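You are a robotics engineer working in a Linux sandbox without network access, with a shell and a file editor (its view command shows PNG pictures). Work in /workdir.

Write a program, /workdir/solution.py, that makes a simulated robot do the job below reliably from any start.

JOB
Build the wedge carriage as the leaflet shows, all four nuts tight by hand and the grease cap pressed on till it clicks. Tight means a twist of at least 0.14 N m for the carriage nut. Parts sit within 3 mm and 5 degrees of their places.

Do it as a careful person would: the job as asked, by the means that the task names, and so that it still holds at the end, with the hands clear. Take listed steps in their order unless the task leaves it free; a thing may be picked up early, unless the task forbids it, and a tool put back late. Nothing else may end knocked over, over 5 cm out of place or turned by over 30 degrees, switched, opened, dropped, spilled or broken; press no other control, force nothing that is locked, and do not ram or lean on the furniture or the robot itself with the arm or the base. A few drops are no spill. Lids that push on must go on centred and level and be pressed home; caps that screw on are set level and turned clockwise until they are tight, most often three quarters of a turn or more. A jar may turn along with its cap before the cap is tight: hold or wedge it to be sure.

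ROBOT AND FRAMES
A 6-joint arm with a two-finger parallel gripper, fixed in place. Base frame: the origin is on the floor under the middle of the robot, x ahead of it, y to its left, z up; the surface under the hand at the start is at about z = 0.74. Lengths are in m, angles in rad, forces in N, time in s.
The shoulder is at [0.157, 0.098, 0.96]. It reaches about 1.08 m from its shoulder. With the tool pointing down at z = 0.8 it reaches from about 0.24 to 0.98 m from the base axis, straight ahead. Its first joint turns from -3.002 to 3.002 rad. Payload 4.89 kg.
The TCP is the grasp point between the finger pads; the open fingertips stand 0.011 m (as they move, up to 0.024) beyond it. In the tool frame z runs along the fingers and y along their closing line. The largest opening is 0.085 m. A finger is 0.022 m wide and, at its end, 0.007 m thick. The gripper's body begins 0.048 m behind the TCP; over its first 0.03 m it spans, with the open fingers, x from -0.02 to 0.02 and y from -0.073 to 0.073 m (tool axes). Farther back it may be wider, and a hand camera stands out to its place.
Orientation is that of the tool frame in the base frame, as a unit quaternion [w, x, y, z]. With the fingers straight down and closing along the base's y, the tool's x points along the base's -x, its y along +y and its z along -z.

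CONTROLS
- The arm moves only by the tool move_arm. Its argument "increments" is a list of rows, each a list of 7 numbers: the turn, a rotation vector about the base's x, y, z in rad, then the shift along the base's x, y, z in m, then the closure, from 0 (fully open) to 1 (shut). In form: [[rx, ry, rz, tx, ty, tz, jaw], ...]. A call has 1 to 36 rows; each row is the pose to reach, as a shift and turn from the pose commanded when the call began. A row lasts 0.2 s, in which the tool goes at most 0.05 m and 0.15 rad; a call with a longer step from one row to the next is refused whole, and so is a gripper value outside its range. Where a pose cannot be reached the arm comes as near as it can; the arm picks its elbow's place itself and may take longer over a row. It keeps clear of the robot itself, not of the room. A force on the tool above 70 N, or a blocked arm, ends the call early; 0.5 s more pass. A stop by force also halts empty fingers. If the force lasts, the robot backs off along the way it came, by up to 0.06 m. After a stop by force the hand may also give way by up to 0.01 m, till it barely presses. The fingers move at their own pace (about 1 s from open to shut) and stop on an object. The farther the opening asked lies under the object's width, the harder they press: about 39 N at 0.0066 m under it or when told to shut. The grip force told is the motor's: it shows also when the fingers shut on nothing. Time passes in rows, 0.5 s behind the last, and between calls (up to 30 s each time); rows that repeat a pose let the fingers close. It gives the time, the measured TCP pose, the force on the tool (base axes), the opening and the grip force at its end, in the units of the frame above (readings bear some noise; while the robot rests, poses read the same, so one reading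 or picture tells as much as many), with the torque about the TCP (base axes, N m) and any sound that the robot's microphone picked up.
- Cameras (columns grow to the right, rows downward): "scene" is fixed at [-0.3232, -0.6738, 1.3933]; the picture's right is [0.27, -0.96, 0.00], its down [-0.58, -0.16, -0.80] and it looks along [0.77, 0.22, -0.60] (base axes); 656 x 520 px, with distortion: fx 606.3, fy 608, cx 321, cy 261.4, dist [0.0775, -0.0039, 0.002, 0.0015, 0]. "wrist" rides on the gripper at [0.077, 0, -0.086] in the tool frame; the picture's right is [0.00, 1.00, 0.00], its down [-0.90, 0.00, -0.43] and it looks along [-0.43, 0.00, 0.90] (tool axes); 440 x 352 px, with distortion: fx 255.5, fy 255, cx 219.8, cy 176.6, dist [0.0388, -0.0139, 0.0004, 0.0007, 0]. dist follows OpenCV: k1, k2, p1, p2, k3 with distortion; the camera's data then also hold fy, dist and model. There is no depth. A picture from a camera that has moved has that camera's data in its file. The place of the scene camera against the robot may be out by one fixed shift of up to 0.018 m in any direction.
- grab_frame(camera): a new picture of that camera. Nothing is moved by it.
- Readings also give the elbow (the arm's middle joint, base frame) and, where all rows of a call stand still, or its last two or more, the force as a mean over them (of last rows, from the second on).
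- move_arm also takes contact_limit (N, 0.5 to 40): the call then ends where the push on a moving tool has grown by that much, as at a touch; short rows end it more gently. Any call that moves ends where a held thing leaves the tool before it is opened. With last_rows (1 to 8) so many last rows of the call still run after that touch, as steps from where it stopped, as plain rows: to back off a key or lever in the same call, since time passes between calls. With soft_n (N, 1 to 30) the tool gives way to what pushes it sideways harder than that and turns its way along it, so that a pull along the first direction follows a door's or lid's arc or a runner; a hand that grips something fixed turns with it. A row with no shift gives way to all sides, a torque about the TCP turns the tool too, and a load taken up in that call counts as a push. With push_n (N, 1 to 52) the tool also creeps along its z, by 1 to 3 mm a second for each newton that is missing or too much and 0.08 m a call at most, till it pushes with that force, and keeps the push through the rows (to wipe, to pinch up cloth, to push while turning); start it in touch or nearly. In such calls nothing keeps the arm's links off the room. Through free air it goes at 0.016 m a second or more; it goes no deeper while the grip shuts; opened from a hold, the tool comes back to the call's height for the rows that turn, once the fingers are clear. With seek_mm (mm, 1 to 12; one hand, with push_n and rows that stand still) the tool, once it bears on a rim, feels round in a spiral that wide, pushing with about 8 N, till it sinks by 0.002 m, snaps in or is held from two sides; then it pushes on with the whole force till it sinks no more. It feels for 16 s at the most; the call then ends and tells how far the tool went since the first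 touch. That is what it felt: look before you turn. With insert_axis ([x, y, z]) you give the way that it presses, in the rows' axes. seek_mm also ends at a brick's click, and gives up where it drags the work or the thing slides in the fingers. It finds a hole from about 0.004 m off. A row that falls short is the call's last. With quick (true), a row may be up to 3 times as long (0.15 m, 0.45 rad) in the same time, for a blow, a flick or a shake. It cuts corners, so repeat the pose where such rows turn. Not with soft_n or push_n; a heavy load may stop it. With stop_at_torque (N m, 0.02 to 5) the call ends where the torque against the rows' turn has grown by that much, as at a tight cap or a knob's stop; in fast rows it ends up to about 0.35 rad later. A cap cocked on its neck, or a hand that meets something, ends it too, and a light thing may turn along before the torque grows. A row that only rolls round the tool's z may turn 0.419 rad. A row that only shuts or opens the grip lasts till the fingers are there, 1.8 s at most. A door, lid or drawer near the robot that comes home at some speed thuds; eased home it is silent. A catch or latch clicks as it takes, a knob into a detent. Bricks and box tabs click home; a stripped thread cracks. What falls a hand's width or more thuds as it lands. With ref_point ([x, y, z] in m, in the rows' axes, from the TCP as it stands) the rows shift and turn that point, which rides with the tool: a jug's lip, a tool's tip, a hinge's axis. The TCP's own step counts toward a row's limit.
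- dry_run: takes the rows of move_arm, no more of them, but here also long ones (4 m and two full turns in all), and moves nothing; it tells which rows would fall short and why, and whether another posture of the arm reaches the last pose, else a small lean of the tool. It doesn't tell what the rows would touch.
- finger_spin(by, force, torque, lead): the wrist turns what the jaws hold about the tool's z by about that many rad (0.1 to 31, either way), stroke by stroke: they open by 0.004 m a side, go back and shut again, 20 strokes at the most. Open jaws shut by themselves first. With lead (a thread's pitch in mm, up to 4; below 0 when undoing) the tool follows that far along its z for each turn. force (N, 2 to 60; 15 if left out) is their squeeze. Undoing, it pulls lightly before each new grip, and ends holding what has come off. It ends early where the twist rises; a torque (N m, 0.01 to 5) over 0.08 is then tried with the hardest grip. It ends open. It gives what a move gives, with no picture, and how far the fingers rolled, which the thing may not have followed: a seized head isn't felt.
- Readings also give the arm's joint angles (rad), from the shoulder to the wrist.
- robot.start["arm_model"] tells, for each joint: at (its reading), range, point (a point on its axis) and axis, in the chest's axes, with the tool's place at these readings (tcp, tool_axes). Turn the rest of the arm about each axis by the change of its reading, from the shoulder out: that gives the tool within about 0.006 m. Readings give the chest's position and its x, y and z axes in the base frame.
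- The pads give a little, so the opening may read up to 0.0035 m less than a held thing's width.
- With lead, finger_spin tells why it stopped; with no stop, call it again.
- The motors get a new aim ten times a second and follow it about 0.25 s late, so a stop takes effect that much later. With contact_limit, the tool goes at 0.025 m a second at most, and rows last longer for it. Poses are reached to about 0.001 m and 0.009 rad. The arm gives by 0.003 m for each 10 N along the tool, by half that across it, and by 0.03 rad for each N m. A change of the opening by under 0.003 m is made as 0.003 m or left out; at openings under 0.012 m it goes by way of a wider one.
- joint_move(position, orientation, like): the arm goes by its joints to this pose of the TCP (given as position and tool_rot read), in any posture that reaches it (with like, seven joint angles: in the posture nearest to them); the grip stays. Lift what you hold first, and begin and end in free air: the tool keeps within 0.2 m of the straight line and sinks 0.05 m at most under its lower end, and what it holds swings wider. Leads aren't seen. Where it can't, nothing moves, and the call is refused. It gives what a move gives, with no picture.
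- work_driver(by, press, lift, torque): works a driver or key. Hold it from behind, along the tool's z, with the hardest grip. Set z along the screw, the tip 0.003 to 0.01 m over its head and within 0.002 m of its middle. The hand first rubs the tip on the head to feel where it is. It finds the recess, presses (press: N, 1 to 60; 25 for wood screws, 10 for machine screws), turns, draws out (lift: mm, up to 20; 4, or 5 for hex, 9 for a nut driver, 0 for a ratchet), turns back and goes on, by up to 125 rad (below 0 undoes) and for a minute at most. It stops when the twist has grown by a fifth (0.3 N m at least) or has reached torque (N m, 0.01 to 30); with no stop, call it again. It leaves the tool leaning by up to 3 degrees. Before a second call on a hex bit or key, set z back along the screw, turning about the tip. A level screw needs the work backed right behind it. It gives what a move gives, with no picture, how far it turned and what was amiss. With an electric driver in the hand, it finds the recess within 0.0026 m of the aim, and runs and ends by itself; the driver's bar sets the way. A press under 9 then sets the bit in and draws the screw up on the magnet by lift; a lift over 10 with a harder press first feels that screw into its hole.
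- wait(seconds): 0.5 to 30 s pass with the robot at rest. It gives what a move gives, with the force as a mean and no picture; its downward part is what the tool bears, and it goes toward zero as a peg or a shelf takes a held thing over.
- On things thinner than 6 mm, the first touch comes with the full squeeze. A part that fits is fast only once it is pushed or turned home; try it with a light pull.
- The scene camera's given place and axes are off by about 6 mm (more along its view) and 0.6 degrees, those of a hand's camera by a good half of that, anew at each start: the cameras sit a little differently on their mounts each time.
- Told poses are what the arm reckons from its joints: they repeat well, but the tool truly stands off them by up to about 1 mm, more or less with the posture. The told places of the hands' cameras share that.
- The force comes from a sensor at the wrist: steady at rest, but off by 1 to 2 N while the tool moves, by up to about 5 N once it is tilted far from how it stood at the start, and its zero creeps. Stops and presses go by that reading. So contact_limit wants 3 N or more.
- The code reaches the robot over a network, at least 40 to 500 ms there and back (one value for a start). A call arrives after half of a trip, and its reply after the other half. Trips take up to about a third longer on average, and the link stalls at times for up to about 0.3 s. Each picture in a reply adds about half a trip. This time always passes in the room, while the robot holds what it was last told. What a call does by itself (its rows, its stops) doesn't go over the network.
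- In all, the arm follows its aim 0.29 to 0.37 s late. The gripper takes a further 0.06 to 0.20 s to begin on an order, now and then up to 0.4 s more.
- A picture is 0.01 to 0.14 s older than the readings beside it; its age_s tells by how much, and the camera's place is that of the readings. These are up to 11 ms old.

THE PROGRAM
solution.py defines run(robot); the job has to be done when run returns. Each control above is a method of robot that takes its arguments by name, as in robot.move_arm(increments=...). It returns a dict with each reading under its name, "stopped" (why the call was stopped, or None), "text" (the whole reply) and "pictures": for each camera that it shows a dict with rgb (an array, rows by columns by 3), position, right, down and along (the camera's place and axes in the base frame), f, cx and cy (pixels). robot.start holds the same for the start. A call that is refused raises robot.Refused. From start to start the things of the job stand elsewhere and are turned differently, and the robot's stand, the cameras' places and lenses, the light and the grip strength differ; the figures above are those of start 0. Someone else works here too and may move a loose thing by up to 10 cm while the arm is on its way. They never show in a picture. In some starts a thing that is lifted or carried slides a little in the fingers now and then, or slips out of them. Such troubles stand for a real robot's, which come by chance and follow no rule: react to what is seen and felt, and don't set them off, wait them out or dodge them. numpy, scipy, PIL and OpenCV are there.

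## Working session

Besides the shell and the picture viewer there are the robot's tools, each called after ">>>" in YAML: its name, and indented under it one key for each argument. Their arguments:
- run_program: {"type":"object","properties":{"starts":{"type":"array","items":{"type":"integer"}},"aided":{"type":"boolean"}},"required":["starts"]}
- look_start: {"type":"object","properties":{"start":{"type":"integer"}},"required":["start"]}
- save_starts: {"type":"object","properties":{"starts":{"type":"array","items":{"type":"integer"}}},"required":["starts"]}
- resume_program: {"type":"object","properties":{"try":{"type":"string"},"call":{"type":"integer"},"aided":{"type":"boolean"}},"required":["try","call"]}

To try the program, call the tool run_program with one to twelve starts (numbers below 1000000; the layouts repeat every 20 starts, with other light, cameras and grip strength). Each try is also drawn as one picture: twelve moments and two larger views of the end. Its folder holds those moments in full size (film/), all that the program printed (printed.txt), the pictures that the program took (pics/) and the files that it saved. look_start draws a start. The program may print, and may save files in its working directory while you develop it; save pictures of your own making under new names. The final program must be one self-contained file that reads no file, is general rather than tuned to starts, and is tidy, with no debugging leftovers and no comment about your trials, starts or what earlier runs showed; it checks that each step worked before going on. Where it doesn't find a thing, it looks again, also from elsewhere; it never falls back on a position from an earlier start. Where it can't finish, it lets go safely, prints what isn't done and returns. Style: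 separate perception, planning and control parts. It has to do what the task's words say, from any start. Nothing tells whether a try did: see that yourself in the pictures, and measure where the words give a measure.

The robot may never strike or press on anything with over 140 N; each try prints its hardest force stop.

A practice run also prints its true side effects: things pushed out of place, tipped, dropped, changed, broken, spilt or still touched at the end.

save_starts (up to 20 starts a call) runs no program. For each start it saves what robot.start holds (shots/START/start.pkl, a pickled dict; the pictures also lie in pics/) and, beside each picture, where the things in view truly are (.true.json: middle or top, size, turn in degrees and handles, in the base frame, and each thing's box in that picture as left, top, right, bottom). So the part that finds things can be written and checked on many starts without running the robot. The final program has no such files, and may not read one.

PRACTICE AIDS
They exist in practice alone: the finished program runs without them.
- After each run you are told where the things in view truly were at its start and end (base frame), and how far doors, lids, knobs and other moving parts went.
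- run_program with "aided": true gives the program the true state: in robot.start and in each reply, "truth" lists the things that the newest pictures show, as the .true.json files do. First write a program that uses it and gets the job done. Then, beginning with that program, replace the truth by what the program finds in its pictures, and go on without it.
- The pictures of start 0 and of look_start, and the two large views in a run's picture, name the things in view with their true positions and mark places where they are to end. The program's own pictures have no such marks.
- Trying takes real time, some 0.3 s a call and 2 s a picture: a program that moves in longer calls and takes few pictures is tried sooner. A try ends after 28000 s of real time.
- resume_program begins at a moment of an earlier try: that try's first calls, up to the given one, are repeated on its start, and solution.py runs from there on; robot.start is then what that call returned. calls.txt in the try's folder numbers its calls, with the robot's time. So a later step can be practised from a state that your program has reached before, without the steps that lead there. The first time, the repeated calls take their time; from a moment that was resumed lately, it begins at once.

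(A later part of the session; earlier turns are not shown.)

```bash
cd /workdir; cat > solution.py <<'EOF'
import numpy as np, pickle, os, time, json
from scipy.spatial.transform import Rotation as R, Slerp

def rot(q): return R.from_quat([q[1],q[2],q[3],q[0]])
class Arm:
    def __init__(s, robot):
        s.r=robot; s.p=np.array(robot.start['position']); s.R=rot(robot.start['tool_rot']); s.jaw=0.
    def go(s,p,Rn=None,jaw=None,**kw):
        p=np.array(p,float); Rn=s.R if Rn is None else Rn; jaw=s.jaw if jaw is None else jaw
        rv=(Rn*s.R.inv()).as_rotvec(); d=p-s.p
        n=int(max(1,np.ceil(np.linalg.norm(d)/0.045),np.ceil(np.linalg.norm(rv)/0.14)))
        rows=[list(rv*k/n)+list(d*k/n)+[jaw] for k in range(1,n+1)]
        t=time.time()
        o=s.r.move_arm(increments=[[float(x) for x in r] for r in rows],**kw)
        print('move',time.time()-t,list(o.keys()),list(o.get('pictures',{}).keys())); print(o['text'])
        s.p=p; s.R=Rn; s.jaw=jaw
        return o
def down(yaw): return R.from_euler('z',yaw)*R.from_quat([0,1,0,0])
def run(robot):
    print(os.getcwd(), os.listdir('.'), os.path.exists('/workdir/shots'))
    print(robot.start.keys()); print(json.dumps(robot.start['truth']))
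    print([x for x in dir(robot) if not x.startswith('_')])
    a=Arm(robot)
    yaw=np.radians(-45); f=np.array([np.cos(yaw),np.sin(yaw),0]); l=np.array([-f[1],f[0],0])
    c=np.array([0.486,-0.4,0.76])
    def snap():
        t=time.time(); o=robot.grab_frame(camera='wrist'); print('grab',time.time()-t,list(o.keys())); print(o['text']); return o
    a.go(c+[0,0,0.15],down(yaw)); o=snap(); print(json.dumps(o['truth']))
    for dl in (0.08,-0.08):
        a.go(c+[0,0,0.06]+l*dl+f*0.04,down(yaw)); snap()
    a.go(c+[0,0,0.06]+f*0.11,down(yaw)); snap()
    a.go(c+[0,0,0.2],down(yaw))
    Rl=R.from_rotvec(-l*0.5)*down(yaw)
    for dl,dz,df in ((0,0.22,0.08),(0.1,0.17,0.15),(-0.1,0.17,0.15),(-0.1,0.1,0.1),(0.1,0.1,0.1)):
        a.go(c+[0,0,dz]+l*dl+f*df,Rl); snap()
    a.go(c+[0,0,0.2],down(yaw))
    a.go([0.28,-0.66,0.92],down(yaw)); o=snap();print(json.dumps(o['truth']))
    a.go([0.35,-0.72,0.82],down(yaw)); o=snap()
    a.go([0.24,-0.6,0.82],down(yaw)); o=snap();print(json.dumps(o['truth']))
EOF
```

```text
(no output)
```

>>> run_program:
  starts: [0]
  aided: true

```text
start 0: the program ran to its end; ended at 26 s after 26 calls; force stops 0; side effects: none; picture: runs/002_start0/film.png
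truly, at the start (base frame, m): carriage plate middle [0.486, -0.4, 0.769], turned -134.0 degrees; wear pad middle [0.686, -0.463, 0.746], turned -77.0 degrees; dowel pin middle [0.456, -0.226, 0.754], turned -49.0 degrees; brass shim middle [0.32, -0.695, 0.763], turned -45.0 degrees; spacer bar middle [0.65, -0.301, 0.749], turned -136.0 degrees; keeper bar middle [0.652, -0.187, 0.745], turned -156.0 degrees; thick washer middle [0.303, -0.559, 0.764], turned -135.0 degrees; thick washer middle [0.264, -0.599, 0.764], turned -135.0 degrees; wear pad middle [0.905, -0.262, 0.746], turned -145.0 degrees; dowel pin middle [0.16, -0.749, 0.754], turned 44.0 degrees; brass shim middle [0.359, -0.733, 0.763], turned -45.0 degrees; spacer bar middle [0.793, -0.292, 0.749], turned 27.0 degrees; keeper bar middle [0.783, -0.094, 0.745], turned 37.0 degrees; thick washer middle [0.224, -0.639, 0.764], turned -135.0 degrees; thick washer middle [0.185, -0.678, 0.764], turned -135.0 degrees; flanged bush middle [0.352, -0.824, 0.751], turned 110.0 degrees
truly, at the end (base frame, m): carriage plate middle [0.486, -0.4, 0.769], turned -134.0 degrees; wear pad middle [0.686, -0.463, 0.746], turned -77.0 degrees; dowel pin middle [0.456, -0.226, 0.754], turned -49.0 degrees; brass shim middle [0.32, -0.695, 0.763], turned -45.0 degrees; thick washer middle [0.303, -0.559, 0.764], turned -135.0 degrees; thick washer middle [0.264, -0.599, 0.764], turned -135.0 degrees; wear pad middle [0.905, -0.262, 0.746], turned -145.0 degrees; dowel pin middle [0.16, -0.749, 0.754], turned 44.0 degrees; brass shim middle [0.359, -0.733, 0.763], turned -45.0 degrees; keeper bar middle [0.783, -0.094, 0.745], turned 37.0 degrees; thick washer middle [0.224, -0.639, 0.764], turned -135.0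 degrees; thick washer middle [0.185, -0.678, 0.764], turned -135.0 degrees; flanged bush middle [0.352, -0.824, 0.751], turned 110.0 degrees; carriage nut middle [0.287, -0.439, 0.745], turned 47.0 degrees; carriage nut middle [0.239, -0.448, 0.745], turned 3.0 degrees; carriage nut middle [0.174, -0.519, 0.745], turned 37.0 degrees
t the tool's z of: [3.665, -2.269]
chest position: [-0.0002, 0.0, 0.9601]
chest axes: [[1.0, 0.0, 0.0], [0.0, 1.0, 0.0], [0.0, 0.0, 1.0]]
grab 0.6473796367645264 ['stopped', 'text', 'taken', 'truth', 'pictures']
taken
[{"name": "carriage plate", "centre": [0.486, -0.4, 0.769], "size": [0.25, 0.2, 0.059], "yaw": -134.0, "tilt": 0, "foot_top_z": [0.74, 0.799]}, {"name": "wear pad", "centre": [0.686, -0.463, 0.746], "size": [0.03, 0.11, 0.013], "yaw": -77.0, "tilt": 0, "foot_top_z": [0.74, 0.753]}, {"name": "dowel pin", "centre": [0.456, -0.226, 0.754], "size": [0.01, 0.01, 0.028], "yaw": -49.0, "tilt": 0, "foot_top_z": [0.74, 0.768]}, {"name": "brass shim", "centre": [0.32, -0.695, 0.763], "size": [0.026, 0.14, 0.002], "yaw": -45.0, "tilt": 0, "foot_top_z": [0.762, 0.763]}, {"name": "spacer bar", "centre": [0.65, -0.301, 0.749], "size": [0.026, 0.14, 0.018], "yaw": -136.0, "tilt": 0, "foot_top_z": [0.74, 0.758]}, {"name": "keeper bar", "centre": [0.652, -0.187, 0.745], "size": [0.042, 0.14, 0.01], "yaw": -156.0, "tilt": 0, "foot_top_z": [0.74, 0.75]}, {"name": "thick washer", "centre": [0.303, -0.559, 0.764], "size": [0.025, 0.025, 0.004], "yaw": -135.0, "tilt": 0, "foot_top_z": [0.762, 0.766]}, {"name": "thick washer", "centre": [0.264, -0.599, 0.764], "size": [0.025, 0.025, 0.004], "yaw": -135.0, "tilt": 0, "foot_top_z": [0.762, 0.766]}, {"name": "wear pad", "centre": [0.905, -0.262, 0.746], "size": [0.03, 0.11, 0.013], "yaw": -145.0, "tilt":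 0, "foot_top_z": [0.74, 0.753]}, {"name": "dowel pin", "centre": [0.16, -0.749, 0.754], "size": [0.01, 0.01, 0.028], "yaw": 44.0, "tilt": 0, "foot_top_z": [0.74, 0.768]}, {"name": "brass shim", "centre": [0.359, -0.733, 0.763], "size": [0.026, 0.14, 0.002], "yaw": -45.0, "tilt": 0, "foot_top_z": [0.762, 0.763]}, {"name": "spacer bar", "centre": [0.793, -0.292, 0.749], "size": [0.026, 0.14, 0.018], "yaw": 27.0, "tilt": 0, "foot_top_z": [0.74, 0.758]}, {"name": "keeper bar", "centre": [0.783, -0.094, 0.745], "size": [0.042, 0.14, 0.01], "yaw": 37.0, "tilt": 0, "foot_top_z": [0.74, 0.75]}, {"name": "thick washer", "centre": [0.224, -0.639, 0.764], "size": [0.025, 0.025, 0.004], "yaw": -135.0, "tilt": 0, "foot_top_z": [0.762, 0.766]}, {"name": "thick washer", "centre": [0.185, -0.678, 0.764], "size": [0.025, 0.025, 0.004], "yaw": -135.0, "tilt": 0, "foot_top_z": [0.762, 0.766]}, {"name": "flanged bush", "centre": [0.352, -0.824, 0.751], "size": [0.036, 0.036, 0.023], "yaw": 110.0, "tilt": 0, "foot_top_z": [0.74, 0.763]}]
```

```bash
cd /workdir; ls runs/002_start0 runs/002_start0/*/; cut -c1-400 runs/002_start0/printed.txt | head -60; cat runs/002_start0/calls.txt
```

```text
runs/002_start0:
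calls.txt
film
film.png
pics
printed.txt
solution.py

runs/002_start0/film/:
00_0s.png
01_0s.png
02_5s.png
03_5s.png
04_11s.png
05_11s.png
06_16s.png
07_16s.png
08_22s.png
09_22s.png
10_26s.png
11_26s.png

runs/002_start0/pics/:
000_scene.json
000_scene.png
000_wrist.json
000_wrist.png
002_wrist.json
002_wrist.png
004_wrist.json
004_wrist.png
007_wrist.json
007_wrist.png
009_wrist.json
009_wrist.png
013_wrist.json
013_wrist.png
015_wrist.json
015_wrist.png
017_wrist.json
017_wrist.png
020_wrist.json
020_wrist.png
022_wrist.json
022_wrist.png
026_wrist.json
026_wrist.png
028_wrist.json
028_wrist.png
030_wrist.json
030_wrist.png
/workdir/runs/002_start0 ['.link', 'solution.py', 'printed.txt', 'pics'] True
dict_keys(['stopped', 'text', 'time', 'position', 'tool_rot', 'contact_force', 'moment', 'width', 'finger_force', 'joint angles', 'elbow', 'chest position', 'chest axes', 'truth', 'pictures', 'arm_model'])
[{"name": "carriage plate", "centre": [0.486, -0.4, 0.769], "size": [0.25, 0.2, 0.059], "yaw": -134.0, "tilt": 0, "foot_top_z": [0.74, 0.799]}, {"name": "wear pad", "centre": [0.686, -0.463, 0.746], "size": [0.03, 0.11, 0.013], "yaw": -77.0, "tilt": 0, "foot_top_z": [0.74, 0.753]}, {"name": "dowel pin", "centre": [0.456, -0.226, 0.754], "size": [0.01, 0.01, 0.028], "yaw": -49.0, "tilt": 0, "foot_t
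['Refused', 'start']
move 1.3762612342834473 ['stopped', 'text', 'time', 'position', 'tool_rot', 'contact_force', 'moment', 'width', 'finger_force', 'joint angles', 'elbow', "joints allow a turn about the tool's z of", 'chest position', 'chest axes', 'truth', 'pictures'] []
time: 2.0
position: [0.4862, -0.4001, 0.9104]
tool_rot: [0.001, 0.383, 0.924, 0.001]
contact_force: [0.1, 0.3, 0.3]
moment: [-0.04, 0.03, 0.0]
width: 0.0851
finger_force: 0.1
joint angles: [-0.986, 0.33, 0.0, 1.806, 2.136, 1.569, -0.201]
elbow: [0.1421, -0.1109, 1.362]
joints allow a turn about the tool's z of: [3.142, -2.793]
chest position: [-0.0002, -0.0002, 0.9601]
chest axes: [[1.0, -0.0001, 0.0], [0.0001, 1.0, 0.0001], [0.0, -0.0001, 1.0]]
grab 0.5778567790985107 ['stopped', 'text', 'taken', 'truth', 'pictures']
taken
[{"name": "carriage plate", "centre": [0.486, -0.4, 0.769], "size": [0.25, 0.2, 0.059], "yaw": -134.0, "tilt": 0, "foot_top_z": [0.74, 0.799]}, {"name": "wear pad", "centre": [0.686, -0.463, 0.746], "size": [0.03, 0.11, 0.013], "yaw": -77.0, "tilt": 0, "foot_top_z": [0.74, 0.753]}, {"name": "dowel pin", "centre": [0.456, -0.226, 0.754], "size": [0.01, 0.01, 0.028], "yaw": -49.0, "tilt": 0, "foot_t
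move 1.0266046524047852 ['stopped', 'text', 'time', 'position', 'tool_rot', 'contact_force', 'moment', 'width', 'finger_force', 'joint angles', 'elbow', "joints allow a turn about the tool's z of", 'chest position', 'chest axes', 'truth', 'pictures'] []
time: 3.6
position: [0.5714, -0.3716, 0.8203]
tool_rot: [-0.001, 0.382, 0.924, -0.001]
contact_force: [-0.1, 0.4, -0.1]
moment: [-0.05, -0.02, 0.01]
width: 0.0851
finger_force: 0.2
joint angles: [-0.841, 0.555, 0.0, 1.737, 2.29, 1.574, -0.056]
elbow: [0.215, -0.1619, 1.3208]
joints allow a turn about the tool's z of: [2.967, -2.967]
chest position: [-0.0001, -0.0001, 0.9601]
chest axes: [[1.0, 0.0001, 0.0], [-0.0001, 1.0, 0.0], [0.0, 0.0, 1.0]]
grab 0.5414519309997559 ['stopped', 'text', 'taken', 'truth', 'pictures']
taken
move 1.0383269786834717 ['stopped', 'text', 'time', 'position', 'tool_rot', 'contact_force', 'moment', 'width', 'finger_force', 'joint angles', 'elbow', "joints allow a turn about the tool's z of", 'chest position', 'chest axes', 'truth', 'pictures'] []
time: 5.5
position: [0.4574, -0.4846, 0.8202]
tool_rot: [0.0, 0.382, 0.924, 0.001]
contact_force: [-0.2, 0.0, -0.4]
moment: [0.0, -0.01, -0.02]
width: 0.0851
finger_force: 0.1
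joint angles: [-1.1, 0.545, 0.0, 1.756, 2.3, 1.569, -0.316]
elbow: [0.1662, -0.1929, 1.3241]
joints allow a turn about the tool's z of: [3.316, -2.618]
chest position: [-0.0002, -0.0001, 0.9601]
chest axes: [[1.0, -0.0001, 0.0], [0.0001, 1.0, 0.0], [0.0, 0.0, 1.0]]
grab 0.7710907459259033 ['stopped', 'text', 'taken', 'truth', 'pictures']
taken
move 0.9623386859893799 ['stopped', 'text', 'time', 'position', 'tool_rot', 'contact_force', 'moment', 'width', 'finger_force', 'joint angles', 'elbow', "joints allow a turn about the tool's z of", 'chest position', 'chest axes', 'truth', 'pictures'] []
time: 7.1
position: [0.5646, -0.4772, 0.8202]
tool_rot: [-0.001, 0.382, 0.924, 0.0]
contact_force: [-0.8, -0.7, 0.2]
moment: [0.1, -0.12, 0.01]
width: 0.0851
finger_force: 0.1
joint angles: [-0.951, 0.672, 0.0, 1.527, 2.197, 1.574, -0.168]
elbow: [0.219, -0.2111, 1.2931]
1 2.0 s move_arm
2 2.1 s grab_frame
3 3.6 s move_arm
4 3.8 s grab_frame
5 5.5 s move_arm
6 5.6 s grab_frame
7 7.1 s move_arm
8 7.3 s grab_frame
9 9.0 s move_arm
10 10.6 s move_arm
11 10.8 s grab_frame
12 12.3 s move_arm
13 12.4 s grab_frame
14 14.3 s move_arm
15 14.4 s grab_frame
16 15.7 s move_arm
17 15.8 s grab_frame
18 17.8 s move_arm
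19 17.9 s grab_frame
20 19.6 s move_arm
21 22.0 s move_arm
22 22.1 s grab_frame
23 23.8 s move_arm
24 24.0 s grab_frame
25 25.7 s move_arm
26 25.8 s grab_frame
```

```bash
cd /workdir; cat > mont.py <<'EOF'
import sys,cv2,numpy as np,glob
# usage: mont.py out cols scale files...
out,cols,sc=sys.argv[1],int(sys.argv[2]),float(sys.argv[3])
ims=[]
for f in sys.argv[4:]:
    im=cv2.resize(cv2.imread(f),None,fx=sc,fy=sc,interpolation=cv2.INTER_CUBIC if sc>=1 else cv2.INTER_AREA)
    cv2.putText(im,f.split('/')[-1][:-4],(4,16),0,0.55,(0,255,255),1,cv2.LINE_AA); ims.append(im)
h=max(i.shape[0] for i in ims);w=max(i.shape[1] for i in ims)
ims=[cv2.copyMakeBorder(i,0,h-i.shape[0],0,w-i.shape[1],0) for i in ims]
while len(ims)%cols: ims.append(np.zeros_like(ims[0]))
cv2.imwrite(out,np.vstack([np.hstack(ims[i:i+cols]) for i in range(0,len(ims),cols)]))
EOF
P=runs/002_start0/pics; python3 mont.py tmp/a.png 2 2 $P/002_wrist.png $P/004_wrist.png $P/007_wrist.png $P/009_wrist.png; python3 mont.py tmp/b.png 2 2 $P/015_wrist.png $P/017_wrist.png $P/020_wrist.png $P/022_wrist.png;  python3 mont.py tmp/c.png 2 2 $P/013_wrist.png $P/026_wrist.png $P/028_wrist.png $P/030_wrist.png
```

```text
(no output)
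```

View /workdir/tmp/a.png

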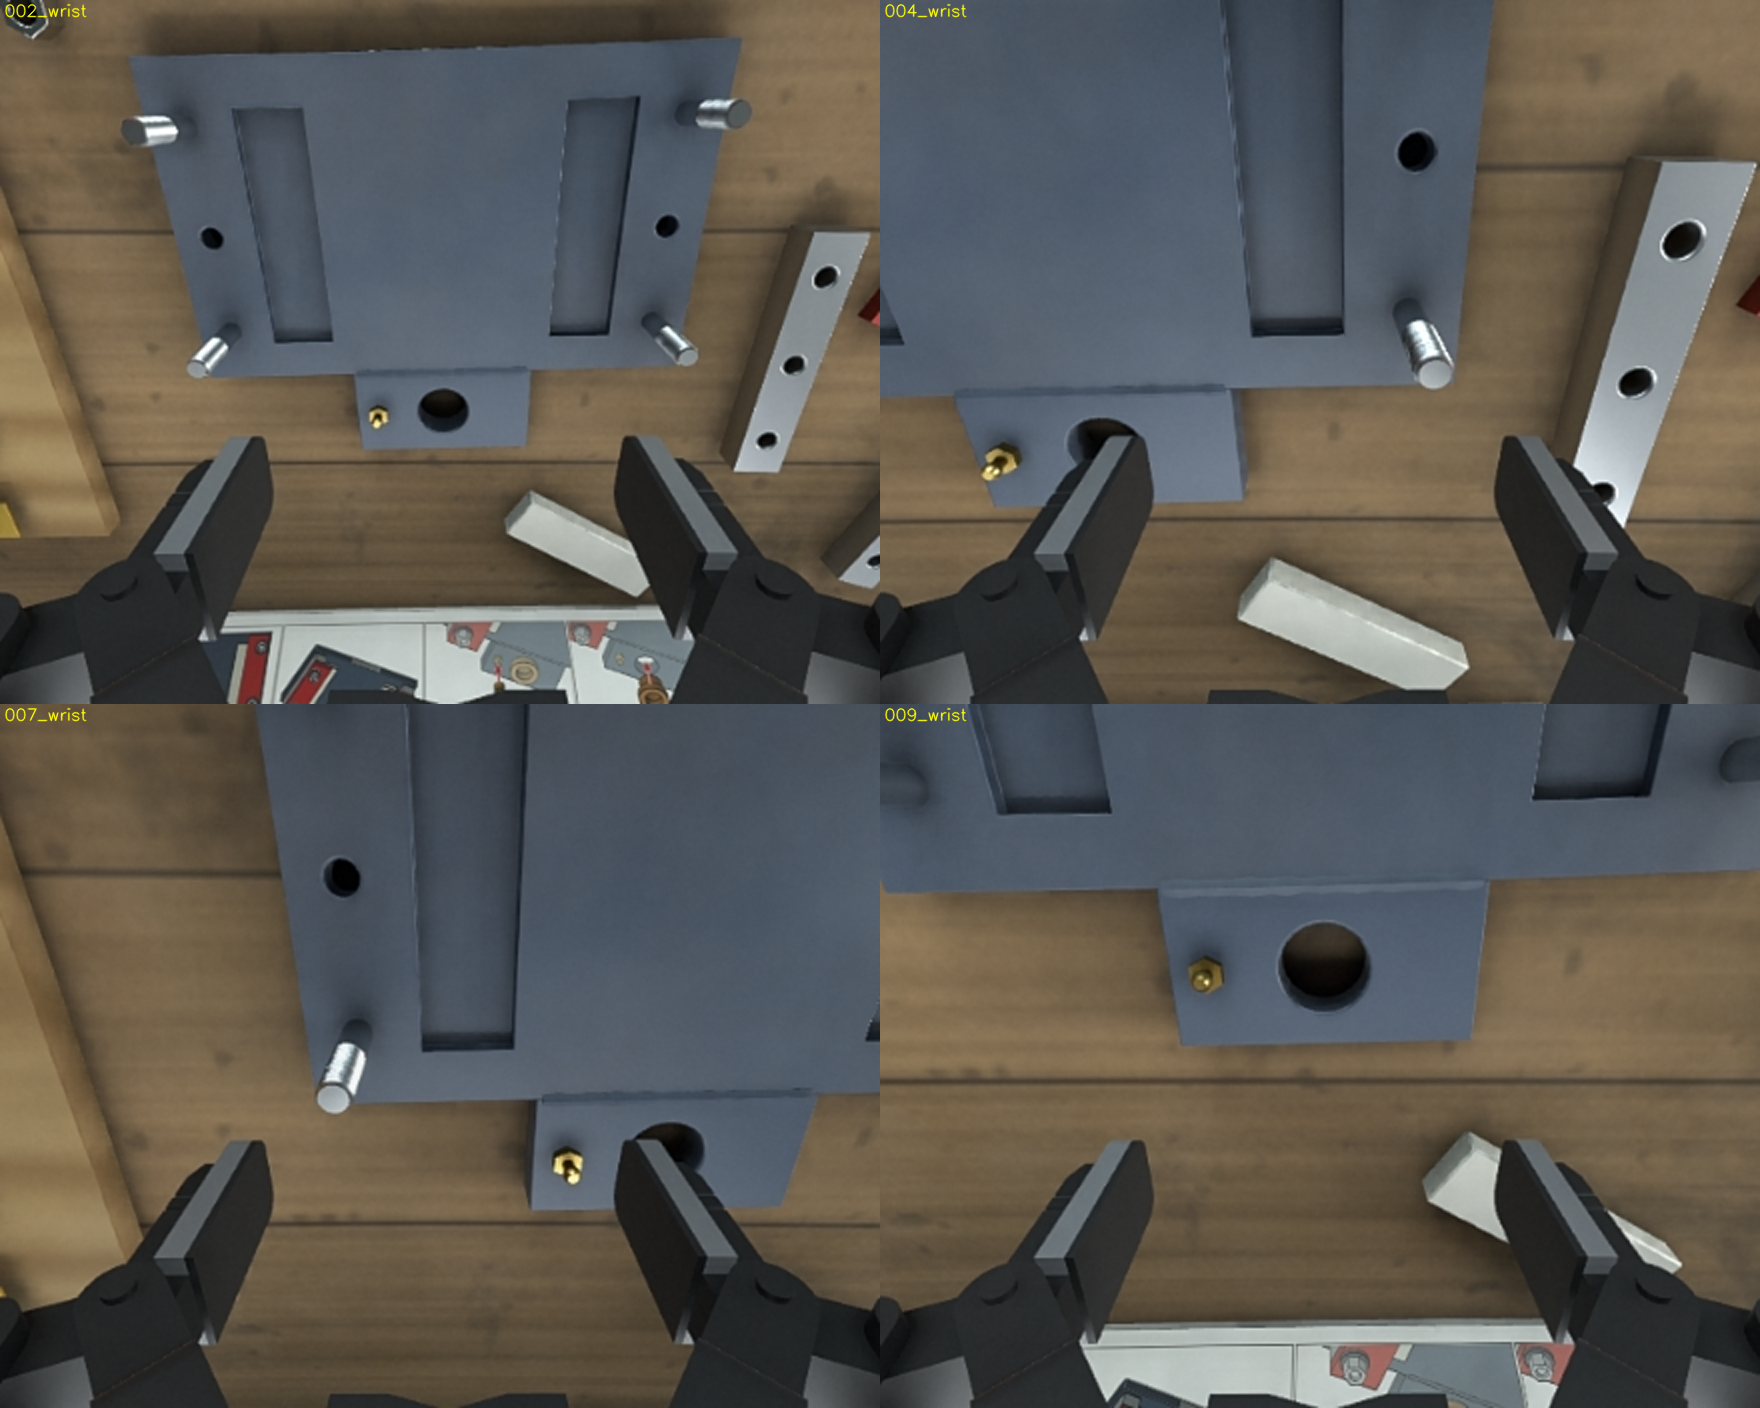

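View /workdir/tmp/b.png

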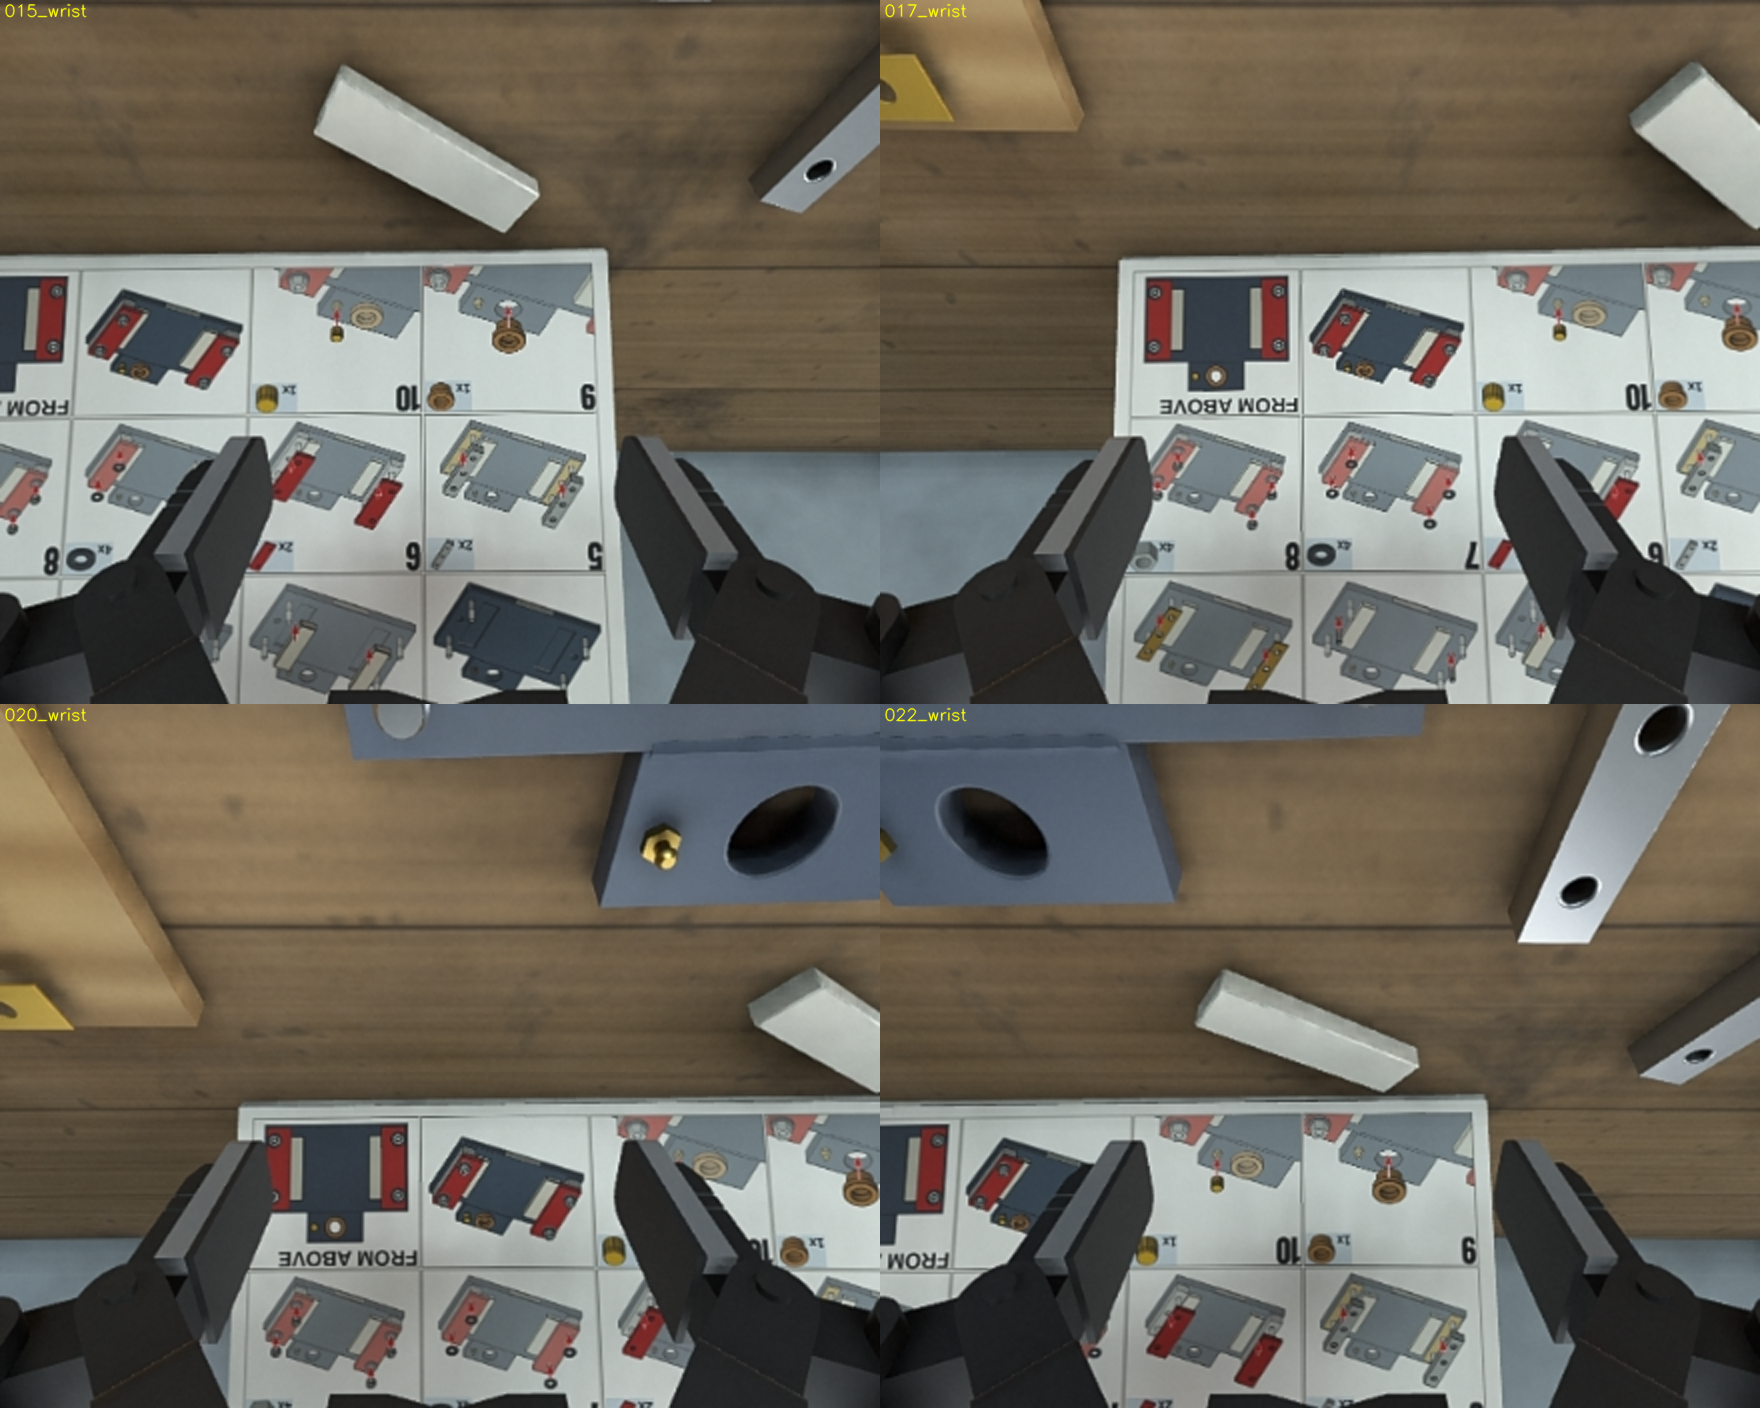

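View /workdir/tmp/c.png

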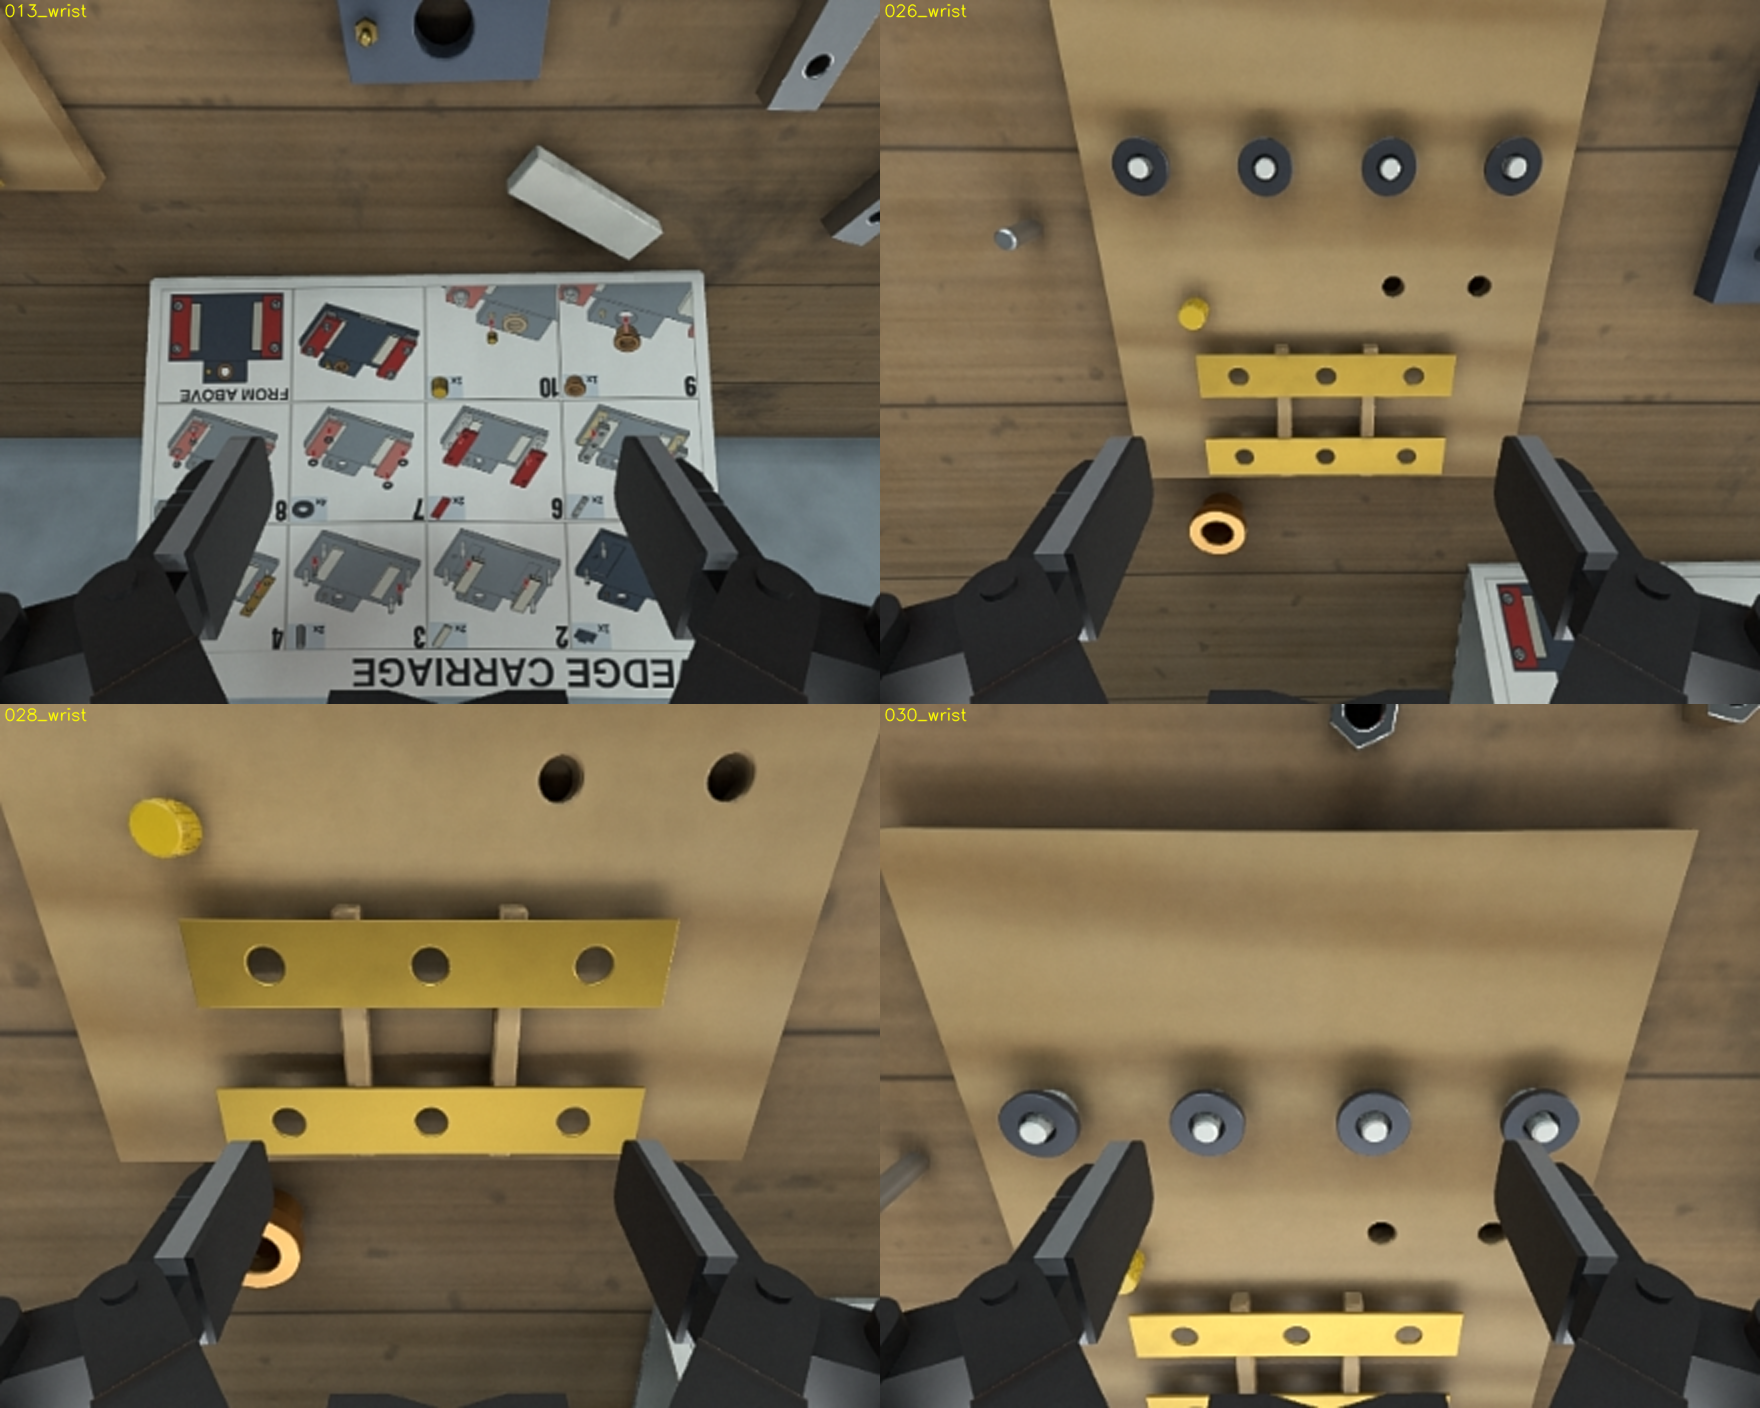

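```bash
cd /workdir; python3 -c "
import pickle,json,numpy as np
from scipy.spatial.transform import Rotation as R
np.set_printoptions(precision=4,suppress=True,linewidth=200)
for i in range(20):
    d=pickle.load(open(f'shots/{i}/start.pkl','rb'))
    w=d['pictures']['wrist']; q=d['tool_rot']; Rt=R.from_quat([q[1],q[2],q[3],q[0]]).as_matrix()
    am=d['arm_model']
    Rt2=np.array(am['tool_axes'])
    print(i,Rt.T@(w['position']-d['position']),Rt.T@w['along'],w['cx'],w['cy'],w['fy'],w['dist'],d['width'], np.array(am['tcp'])+d['chest position']-d['position'], am['point'][0])
"
cat > solution.py <<'EOF'
import numpy as np, pickle, os, time, json
from scipy.spatial.transform import Rotation as R, Slerp

def rot(q): return R.from_quat([q[1],q[2],q[3],q[0]])
class Arm:
    def __init__(s, robot):
        s.r=robot; s.p=np.array(robot.start['position']); s.R=rot(robot.start['tool_rot']); s.jaw=0.; s.yaw=0
    def go(s,p,Rn=None,jaw=None,**kw):
        p=np.array(p,float); Rn=s.R if Rn is None else Rn; jaw=s.jaw if jaw is None else jaw
        rv=(Rn*s.R.inv()).as_rotvec(); d=p-s.p
        n=int(max(1,np.ceil(np.linalg.norm(d)/0.045),np.ceil(np.linalg.norm(rv)/0.14)))
        rows=[list(rv*k/n)+list(d*k/n)+[jaw] for k in range(1,n+1)]
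        o=s.r.move_arm(increments=[[float(x) for x in r] for r in rows],**kw)
        print('move',np.round(p,4),np.round((np.array(o['position'])-p)*1000,1),np.round((rot(o['tool_rot'])*Rn.inv()).as_rotvec(),4),o['width'],o['stopped'],o['contact_force'],o['joint angles'])
        s.p=p; s.R=Rn; s.jaw=jaw; s.o=o
        return o
def down(yaw): return R.from_euler('z',yaw)*R.from_quat([0,1,0,0])
def run(robot):
    a=Arm(robot); log=[]
    def snap(tag,cam='wrist'):
        o=robot.grab_frame(camera=cam); log.append((tag,o['pictures'][cam],{k:v for k,v in a.o.items() if k!='pictures'})); return o
    c=np.array([0.486,-0.4,0.76])
    def fl(y): f=np.array([np.cos(y),np.sin(y),0]); return f,np.array([-f[1],f[0],0])
    for yd in (45,-45,-135,-205,-135,-45,45,105):
        yaw=np.radians(yd); f,l=fl(yaw)
        a.go(c+[0,0,0.17],down(yaw)); snap('plate')
        if yd in (-45,):
            snap('scene','scene')
    yaw=np.radians(-45); f,l=fl(yaw)
    a.go(c+[0,0,0.17],down(np.radians(30)))
    for dl,df in ((0.09,0.04),(0.09,-0.03),(-0.09,-0.03),(-0.09,0.04),(0,0.10)):
        a.go(c+[0,0,0.08]+l*dl+f*df,down(yaw)); snap('plate')
    for t in (0.4,0.8):
        a.go(c+[0,0,0.15]-f*0.15*t,R.from_rotvec(-l*t)*down(yaw)); snap('plate')
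    for t in (0.5,-0.5):
        a.go(c+[0,0,0.15]-l*0.15*t,R.from_rotvec(f*t)*down(yaw)); snap('plate')
    a.go(c+[0,0,0.15],down(yaw))
    for j in (0.2,0.4,0.6,0.7,0.8,0.9,1.0,0.0):
        a.go(a.p,None,j); a.o=robot.wait(seconds=1.0); print(j,a.o['width']); snap('jaw')
    for tag,p in (('spacer',[0.65,-0.301,0.758]),('keeper',[0.652,-0.187,0.75]),('pad',[0.686,-0.463,0.753]),('dowel',[0.456,-0.226,0.768]),('nut',[0.287,-0.439,0.75]),('washer',[0.264,-0.599,0.766]),('shim',[0.32,-0.695,0.763]),('cap',[0.245,-0.735,0.77]),('bush',[0.352,-0.824,0.763])):
        p=np.array(p)
        for yd,h,df in ((-90,0.08,0.0),(0,0.08,0.0),(-45,0.045,0.05),(-45,0.04,-0.01)):
            yaw=np.radians(yd); f,l=fl(yaw)
            if tag in('bush',) and df>0.02: df=0.02
            if yd==-90: a.go(np.r_[a.p[:2],0.86]); a.go(np.r_[p[:2],0.86],down(yaw))
            a.go(p+[0,0,h]+f*df,down(yaw)); snap(tag)
    pickle.dump(log,open('log.pkl','wb'))
EOF
```

```text
0 [ 0.0763  0.0006 -0.0856] [-0.4295  0.0003  0.9031] 219.8 176.6 255.0 [ 0.0388 -0.0139  0.0004  0.0007  0.    ] 0.0851 [0.     0.     0.0001] [0.06, 0.0, 0.0]
1 [ 0.0761 -0.0001 -0.0856] [-0.4308 -0.0005  0.9024] 219.8 176.6 255.0 [ 0.0388 -0.0139  0.0004  0.0007  0.    ] 0.0851 [ 0.     -0.0001  0.0002] [0.06, 0.0, 0.0]
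2 [ 0.0765  0.0006 -0.0857] [-0.4302  0.0015  0.9028] 219.8 176.6 255.0 [ 0.0388 -0.0139  0.0004  0.0007  0.    ] 0.0851 [ 0.      0.0001 -0.    ] [0.06, 0.0, 0.0]
3 [ 0.0768  0.0008 -0.0858] [-0.431  -0.0018  0.9023] 219.8 176.6 255.0 [ 0.0388 -0.0139  0.0004  0.0007  0.    ] 0.0851 [0.0003 0.0003 0.0001] [0.06, 0.0, 0.0]
4 [ 0.0761  0.     -0.0855] [-0.4307 -0.0019  0.9025] 219.8 176.6 255.0 [ 0.0388 -0.0139  0.0004  0.0007  0.    ] 0.0853 [ 0.      0.0001 -0.0003] [0.06, 0.0, 0.0]
5 [ 0.0764  0.0002 -0.0856] [-0.4311  0.0004  0.9024] 219.8 176.6 255.0 [ 0.0388 -0.0139  0.0004  0.0007  0.    ] 0.0851 [-0.0001 -0.0001  0.0001] [0.06, 0.0, 0.0]
6 [ 0.0776  0.0002 -0.0854] [-0.4333  0.0013  0.9012] 219.8 176.6 255.0 [ 0.0388 -0.0139  0.0004  0.0007  0.    ] 0.0853 [0.     0.0001 0.    ] [0.06, 0.0, 0.0]
7 [ 0.0771 -0.0009 -0.0854] [-0.4309  0.0001  0.9024] 219.8 176.6 255.0 [ 0.0388 -0.0139  0.0004  0.0007  0.    ] 0.0851 [-0.0001 -0.0002  0.    ] [0.06, 0.0, 0.0]
8 [ 0.0763 -0.0003 -0.0853] [-0.431   0.0012  0.9024] 219.8 176.6 255.0 [ 0.0388 -0.0139  0.0004  0.0007  0.    ] 0.0852 [-0.0001 -0.0002 -0.0002] [0.06, 0.0, 0.0]
9 [ 0.0773 -0.0007 -0.0855] [-0.4313 -0.0006  0.9023] 219.8 176.6 255.0 [ 0.0388 -0.0139  0.0004  0.0007  0.    ] 0.0851 [-0.0001 -0.0001 -0.    ] [0.06, 0.0, 0.0]
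10 [ 0.0763  0.0007 -0.0854] [-0.4297 -0.0003  0.9029] 219.8 176.6 255.0 [ 0.0388 -0.0139  0.0004  0.0007  0.    ] 0.0853 [ 0.0002  0.     -0.0001] [0.06, 0.0, 0.0]
11 [ 0.076   0.0005 -0.0854] [-0.4295  0.0007  0.9031] 219.8 176.6 255.0 [ 0.0388 -0.0139  0.0004  0.0007  0.    ] 0.0852 [0.     0.     0.0001] [0.06, 0.0, 0.0]
12 [ 0.0768  0.0003 -0.0858] [-0.4312  0.0005  0.9023] 219.8 176.6 255.0 [ 0.0388 -0.0139  0.0004  0.0007  0.    ] 0.0853 [-0.0002 -0.0001 -0.    ] [0.06, 0.0, 0.0]
13 [ 0.0764  0.0001 -0.0855] [-0.4314 -0.0025  0.9021] 219.8 176.6 255.0 [ 0.0388 -0.0139  0.0004  0.0007  0.    ] 0.0853 [-0.0001  0.0001  0.    ] [0.06, 0.0, 0.0]
14 [ 0.0773 -0.0001 -0.0857] [-0.4308  0.0003  0.9024] 219.8 176.6 255.0 [ 0.0388 -0.0139  0.0004  0.0007  0.    ] 0.0853 [ 0.      0.     -0.0001] [0.06, 0.0, 0.0]
15 [ 0.0773 -0.0002 -0.0856] [-0.4289  0.0014  0.9034] 219.8 176.6 255.0 [ 0.0388 -0.0139  0.0004  0.0007  0.    ] 0.0853 [ 0.      0.0001 -0.0001] [0.06, 0.0, 0.0]
16 [ 0.0767  0.0004 -0.0857] [-0.4305  0.0013  0.9026] 219.8 176.6 255.0 [ 0.0388 -0.0139  0.0004  0.0007  0.    ] 0.0853 [0. 0. 0.] [0.06, 0.0, 0.0]
17 [ 0.0773 -0.0003 -0.0856] [-0.4312  0.0001  0.9023] 219.8 176.6 255.0 [ 0.0388 -0.0139  0.0004  0.0007  0.    ] 0.0851 [ 0.     -0.0001  0.0001] [0.06, 0.0, 0.0]
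18 [ 0.0773  0.0006 -0.0855] [-0.4296 -0.0007  0.903 ] 219.8 176.6 255.0 [ 0.0388 -0.0139  0.0004  0.0007  0.    ] 0.0853 [-0.0001  0.0002  0.0002] [0.06, 0.0, 0.0]
19 [ 0.0774 -0.0007 -0.0856] [-0.4313  0.001   0.9021] 219.8 176.6 255.0 [ 0.0388 -0.0139  0.0004  0.0007  0.    ] 0.0853 [0.     0.     0.0002] [0.06, 0.0, 0.0]
```

>>> run_program:
  starts: [0]

```text
start 0: the program ran to its end; ended at 181 s after 152 calls; force stops 0; side effects: none; picture: runs/003_start0/film.png
truly, at the start (base frame, m): carriage plate middle [0.486, -0.4, 0.769], turned -134.0 degrees; wear pad middle [0.686, -0.463, 0.746], turned -77.0 degrees; dowel pin middle [0.456, -0.226, 0.754], turned -49.0 degrees; brass shim middle [0.32, -0.695, 0.763], turned -45.0 degrees; spacer bar middle [0.65, -0.301, 0.749], turned -136.0 degrees; keeper bar middle [0.652, -0.187, 0.745], turned -156.0 degrees; thick washer middle [0.303, -0.559, 0.764], turned -135.0 degrees; thick washer middle [0.264, -0.599, 0.764], turned -135.0 degrees; wear pad middle [0.905, -0.262, 0.746], turned -145.0 degrees; dowel pin middle [0.16, -0.749, 0.754], turned 44.0 degrees; brass shim middle [0.359, -0.733, 0.763], turned -45.0 degrees; spacer bar middle [0.793, -0.292, 0.749], turned 27.0 degrees; keeper bar middle [0.783, -0.094, 0.745], turned 37.0 degrees; thick washer middle [0.224, -0.639, 0.764], turned -135.0 degrees; thick washer middle [0.185, -0.678, 0.764], turned -135.0 degrees; flanged bush middle [0.352, -0.824, 0.751], turned 110.0 degrees
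truly, at the end (base frame, m): carriage plate middle [0.486, -0.4, 0.769], turned -134.0 degrees; dowel pin middle [0.456, -0.226, 0.754], turned -49.0 degrees; brass shim middle [0.32, -0.695, 0.763], turned -45.0 degrees; spacer bar middle [0.65, -0.301, 0.749], turned -136.0 degrees; keeper bar middle [0.652, -0.187, 0.745], turned -156.0 degrees; thick washer middle [0.303, -0.559, 0.764], turned -135.0 degrees; thick washer middle [0.264, -0.599, 0.764], turned -135.0 degrees; dowel pin middle [0.16, -0.749, 0.754], turned 44.0 degrees; brass shim middle [0.359, -0.733, 0.763], turned -45.0 degrees; thick washer middle [0.224, -0.639, 0.764], turned -135.0 degrees; thick washer middle [0.185, -0.678, 0.764], turned -135.0 degrees; flanged bush middle [0.352, -0.824, 0.751], turned 110.0 degrees; carriage nut middle [0.287, -0.439, 0.745], turned 47.0 degrees; carriage nut middle [0.239, -0.448, 0.745], turned 3.0 degrees; carriage nut middle [0.174, -0.519, 0.745], turned 37.0 degrees; carriage nut middle [0.065, -0.645, 0.745], turned 48.0 degrees
0.     -0.0028  0.0014] 0.0847 None [-1.8, 0.3, 0.1] [-1.395, 0.721, 0.0, 1.319, 2.04, 1.567, 0.175]
move [ 0.32  -0.695  0.843] [ 1.1 -0.3  0.1] [ 0.0014 -0.0014  0.0028] 0.0847 None [-0.8, -0.2, 0.5] [-1.393, 0.742, 0.0, 1.33, 2.068, 1.569, 0.175]
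move [ 0.32  -0.695  0.843] [ 1.  -0.5  0.2] [0.004 0.002 0.002] 0.0847 None [-1.0, 0.1, 0.0] [-1.393, 0.742, 0.0, 1.328, 2.066, 1.571, -1.396]
move [ 0.3554 -0.7304  0.808 ] [ 1.3 -0.6 -0.1] [-0.0026 -0.0011 -0.0005] 0.0847 None [-1.1, 0.5, -0.2] [-1.356, 0.883, 0.0, 1.164, 2.051, 1.571, -0.569]
move [ 0.3129 -0.6879  0.803 ] [ 0.9 -0.6  0.4] [-0.0008 -0.0018 -0.0005] 0.0847 None [-0.2, 0.1, 0.3] [-1.401, 0.771, 0.0, 1.393, 2.164, 1.569, -0.616]
move [ 0.3129 -0.6879  0.86  ] [ 0.8 -0.9  0.1] [ 0.0008  0.0018 -0.0005] 0.0847 None [-1.0, -0.1, 0.2] [-1.401, 0.703, 0.0, 1.351, 2.053, 1.571, -0.614]
move [ 0.245 -0.735  0.86 ] [ 0.9 -0.6 -0.4] [ 0.0057 -0.0028  0.0028] 0.0847 None [-0.6, 0.2, 0.8] [-1.503, 0.759, 0.0, 1.248, 2.004, 1.567, 0.065]
move [ 0.245 -0.735  0.85 ] [ 0.8 -0.8  0. ] [ 0.0028 -0.0028  0.0057] 0.0847 None [-1.3, -0.4, 0.2] [-1.503, 0.77, 0.0, 1.257, 2.025, 1.567, 0.063]
move [ 0.245 -0.735  0.85 ] [ 1.  -0.8  0. ] [ 0.002 -0.002  0.002] 0.0847 None [-0.9, -1.1, 0.6] [-1.501, 0.77, 0.0, 1.258, 2.026, 1.569, -1.503]
move [ 0.2804 -0.7704  0.815 ] [ 0.7 -0.9 -0.3] [ 0.0037 -0.0015  0.0014] 0.0847 None [-0.8, -0.1, 0.5] [-1.461, 0.909, 0.0, 1.091, 1.998, 1.569, -0.675]
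move [ 0.2379 -0.7279  0.81  ] [ 1.4 -0.8  0.7] [ 0.0003 -0.0045  0.0014] 0.0847 None [-0.1, -0.1, 0.2] [-1.51, 0.796, 0.0, 1.323, 2.119, 1.567, -0.728]
move [ 0.2379 -0.7279  0.86  ] [ 1.1 -0.6 -0.3] [ 0.0029 -0.0034  0.0014] 0.0847 None [-0.4, 0.3, 0.9] [-1.51, 0.738, 0.0, 1.286, 2.023, 1.569, -0.728]
move [ 0.352 -0.824  0.86 ] [ 1.2 -0.5 -0.4] [0.0014 0.0014 0.0028] 0.0847 None [-1.2, 0.2, 0.6] [-1.382, 1.091, 0.0, 0.618, 1.707, 1.573, 0.185]
move [ 0.352 -0.824  0.843] [ 0.8 -0.6  0. ] [0.0028 0.     0.0057] 0.0847 None [-1.0, 0.5, 0.2] [-1.384, 1.101, 0.0, 0.642, 1.742, 1.571, 0.183]
move [ 0.352 -0.824  0.843] [ 0.9 -0.6  0.1] [0.002 0.    0.   ] 0.0847 None [-1.1, -0.6, 0.5] [-1.384, 1.101, 0.0, 0.642, 1.742, 1.571, -1.384]
move [ 0.3661 -0.8381  0.808 ] [ 1.5 -0.3  0.4] [-0.0018  0.0008 -0.0005] 0.0847 None [-0.7, -0.2, 0.8] [-1.37, 1.199, 0.0, 0.536, 1.737, 1.571, -0.585]
move [ 0.3449 -0.8169  0.803 ] [ 0.9 -1.1  0.1] [-0.0008 -0.0018  0.0014] 0.0847 None [-1.1, -0.6, 1.2] [-1.389, 1.1, 0.0, 0.75, 1.852, 1.571, -0.606]
```

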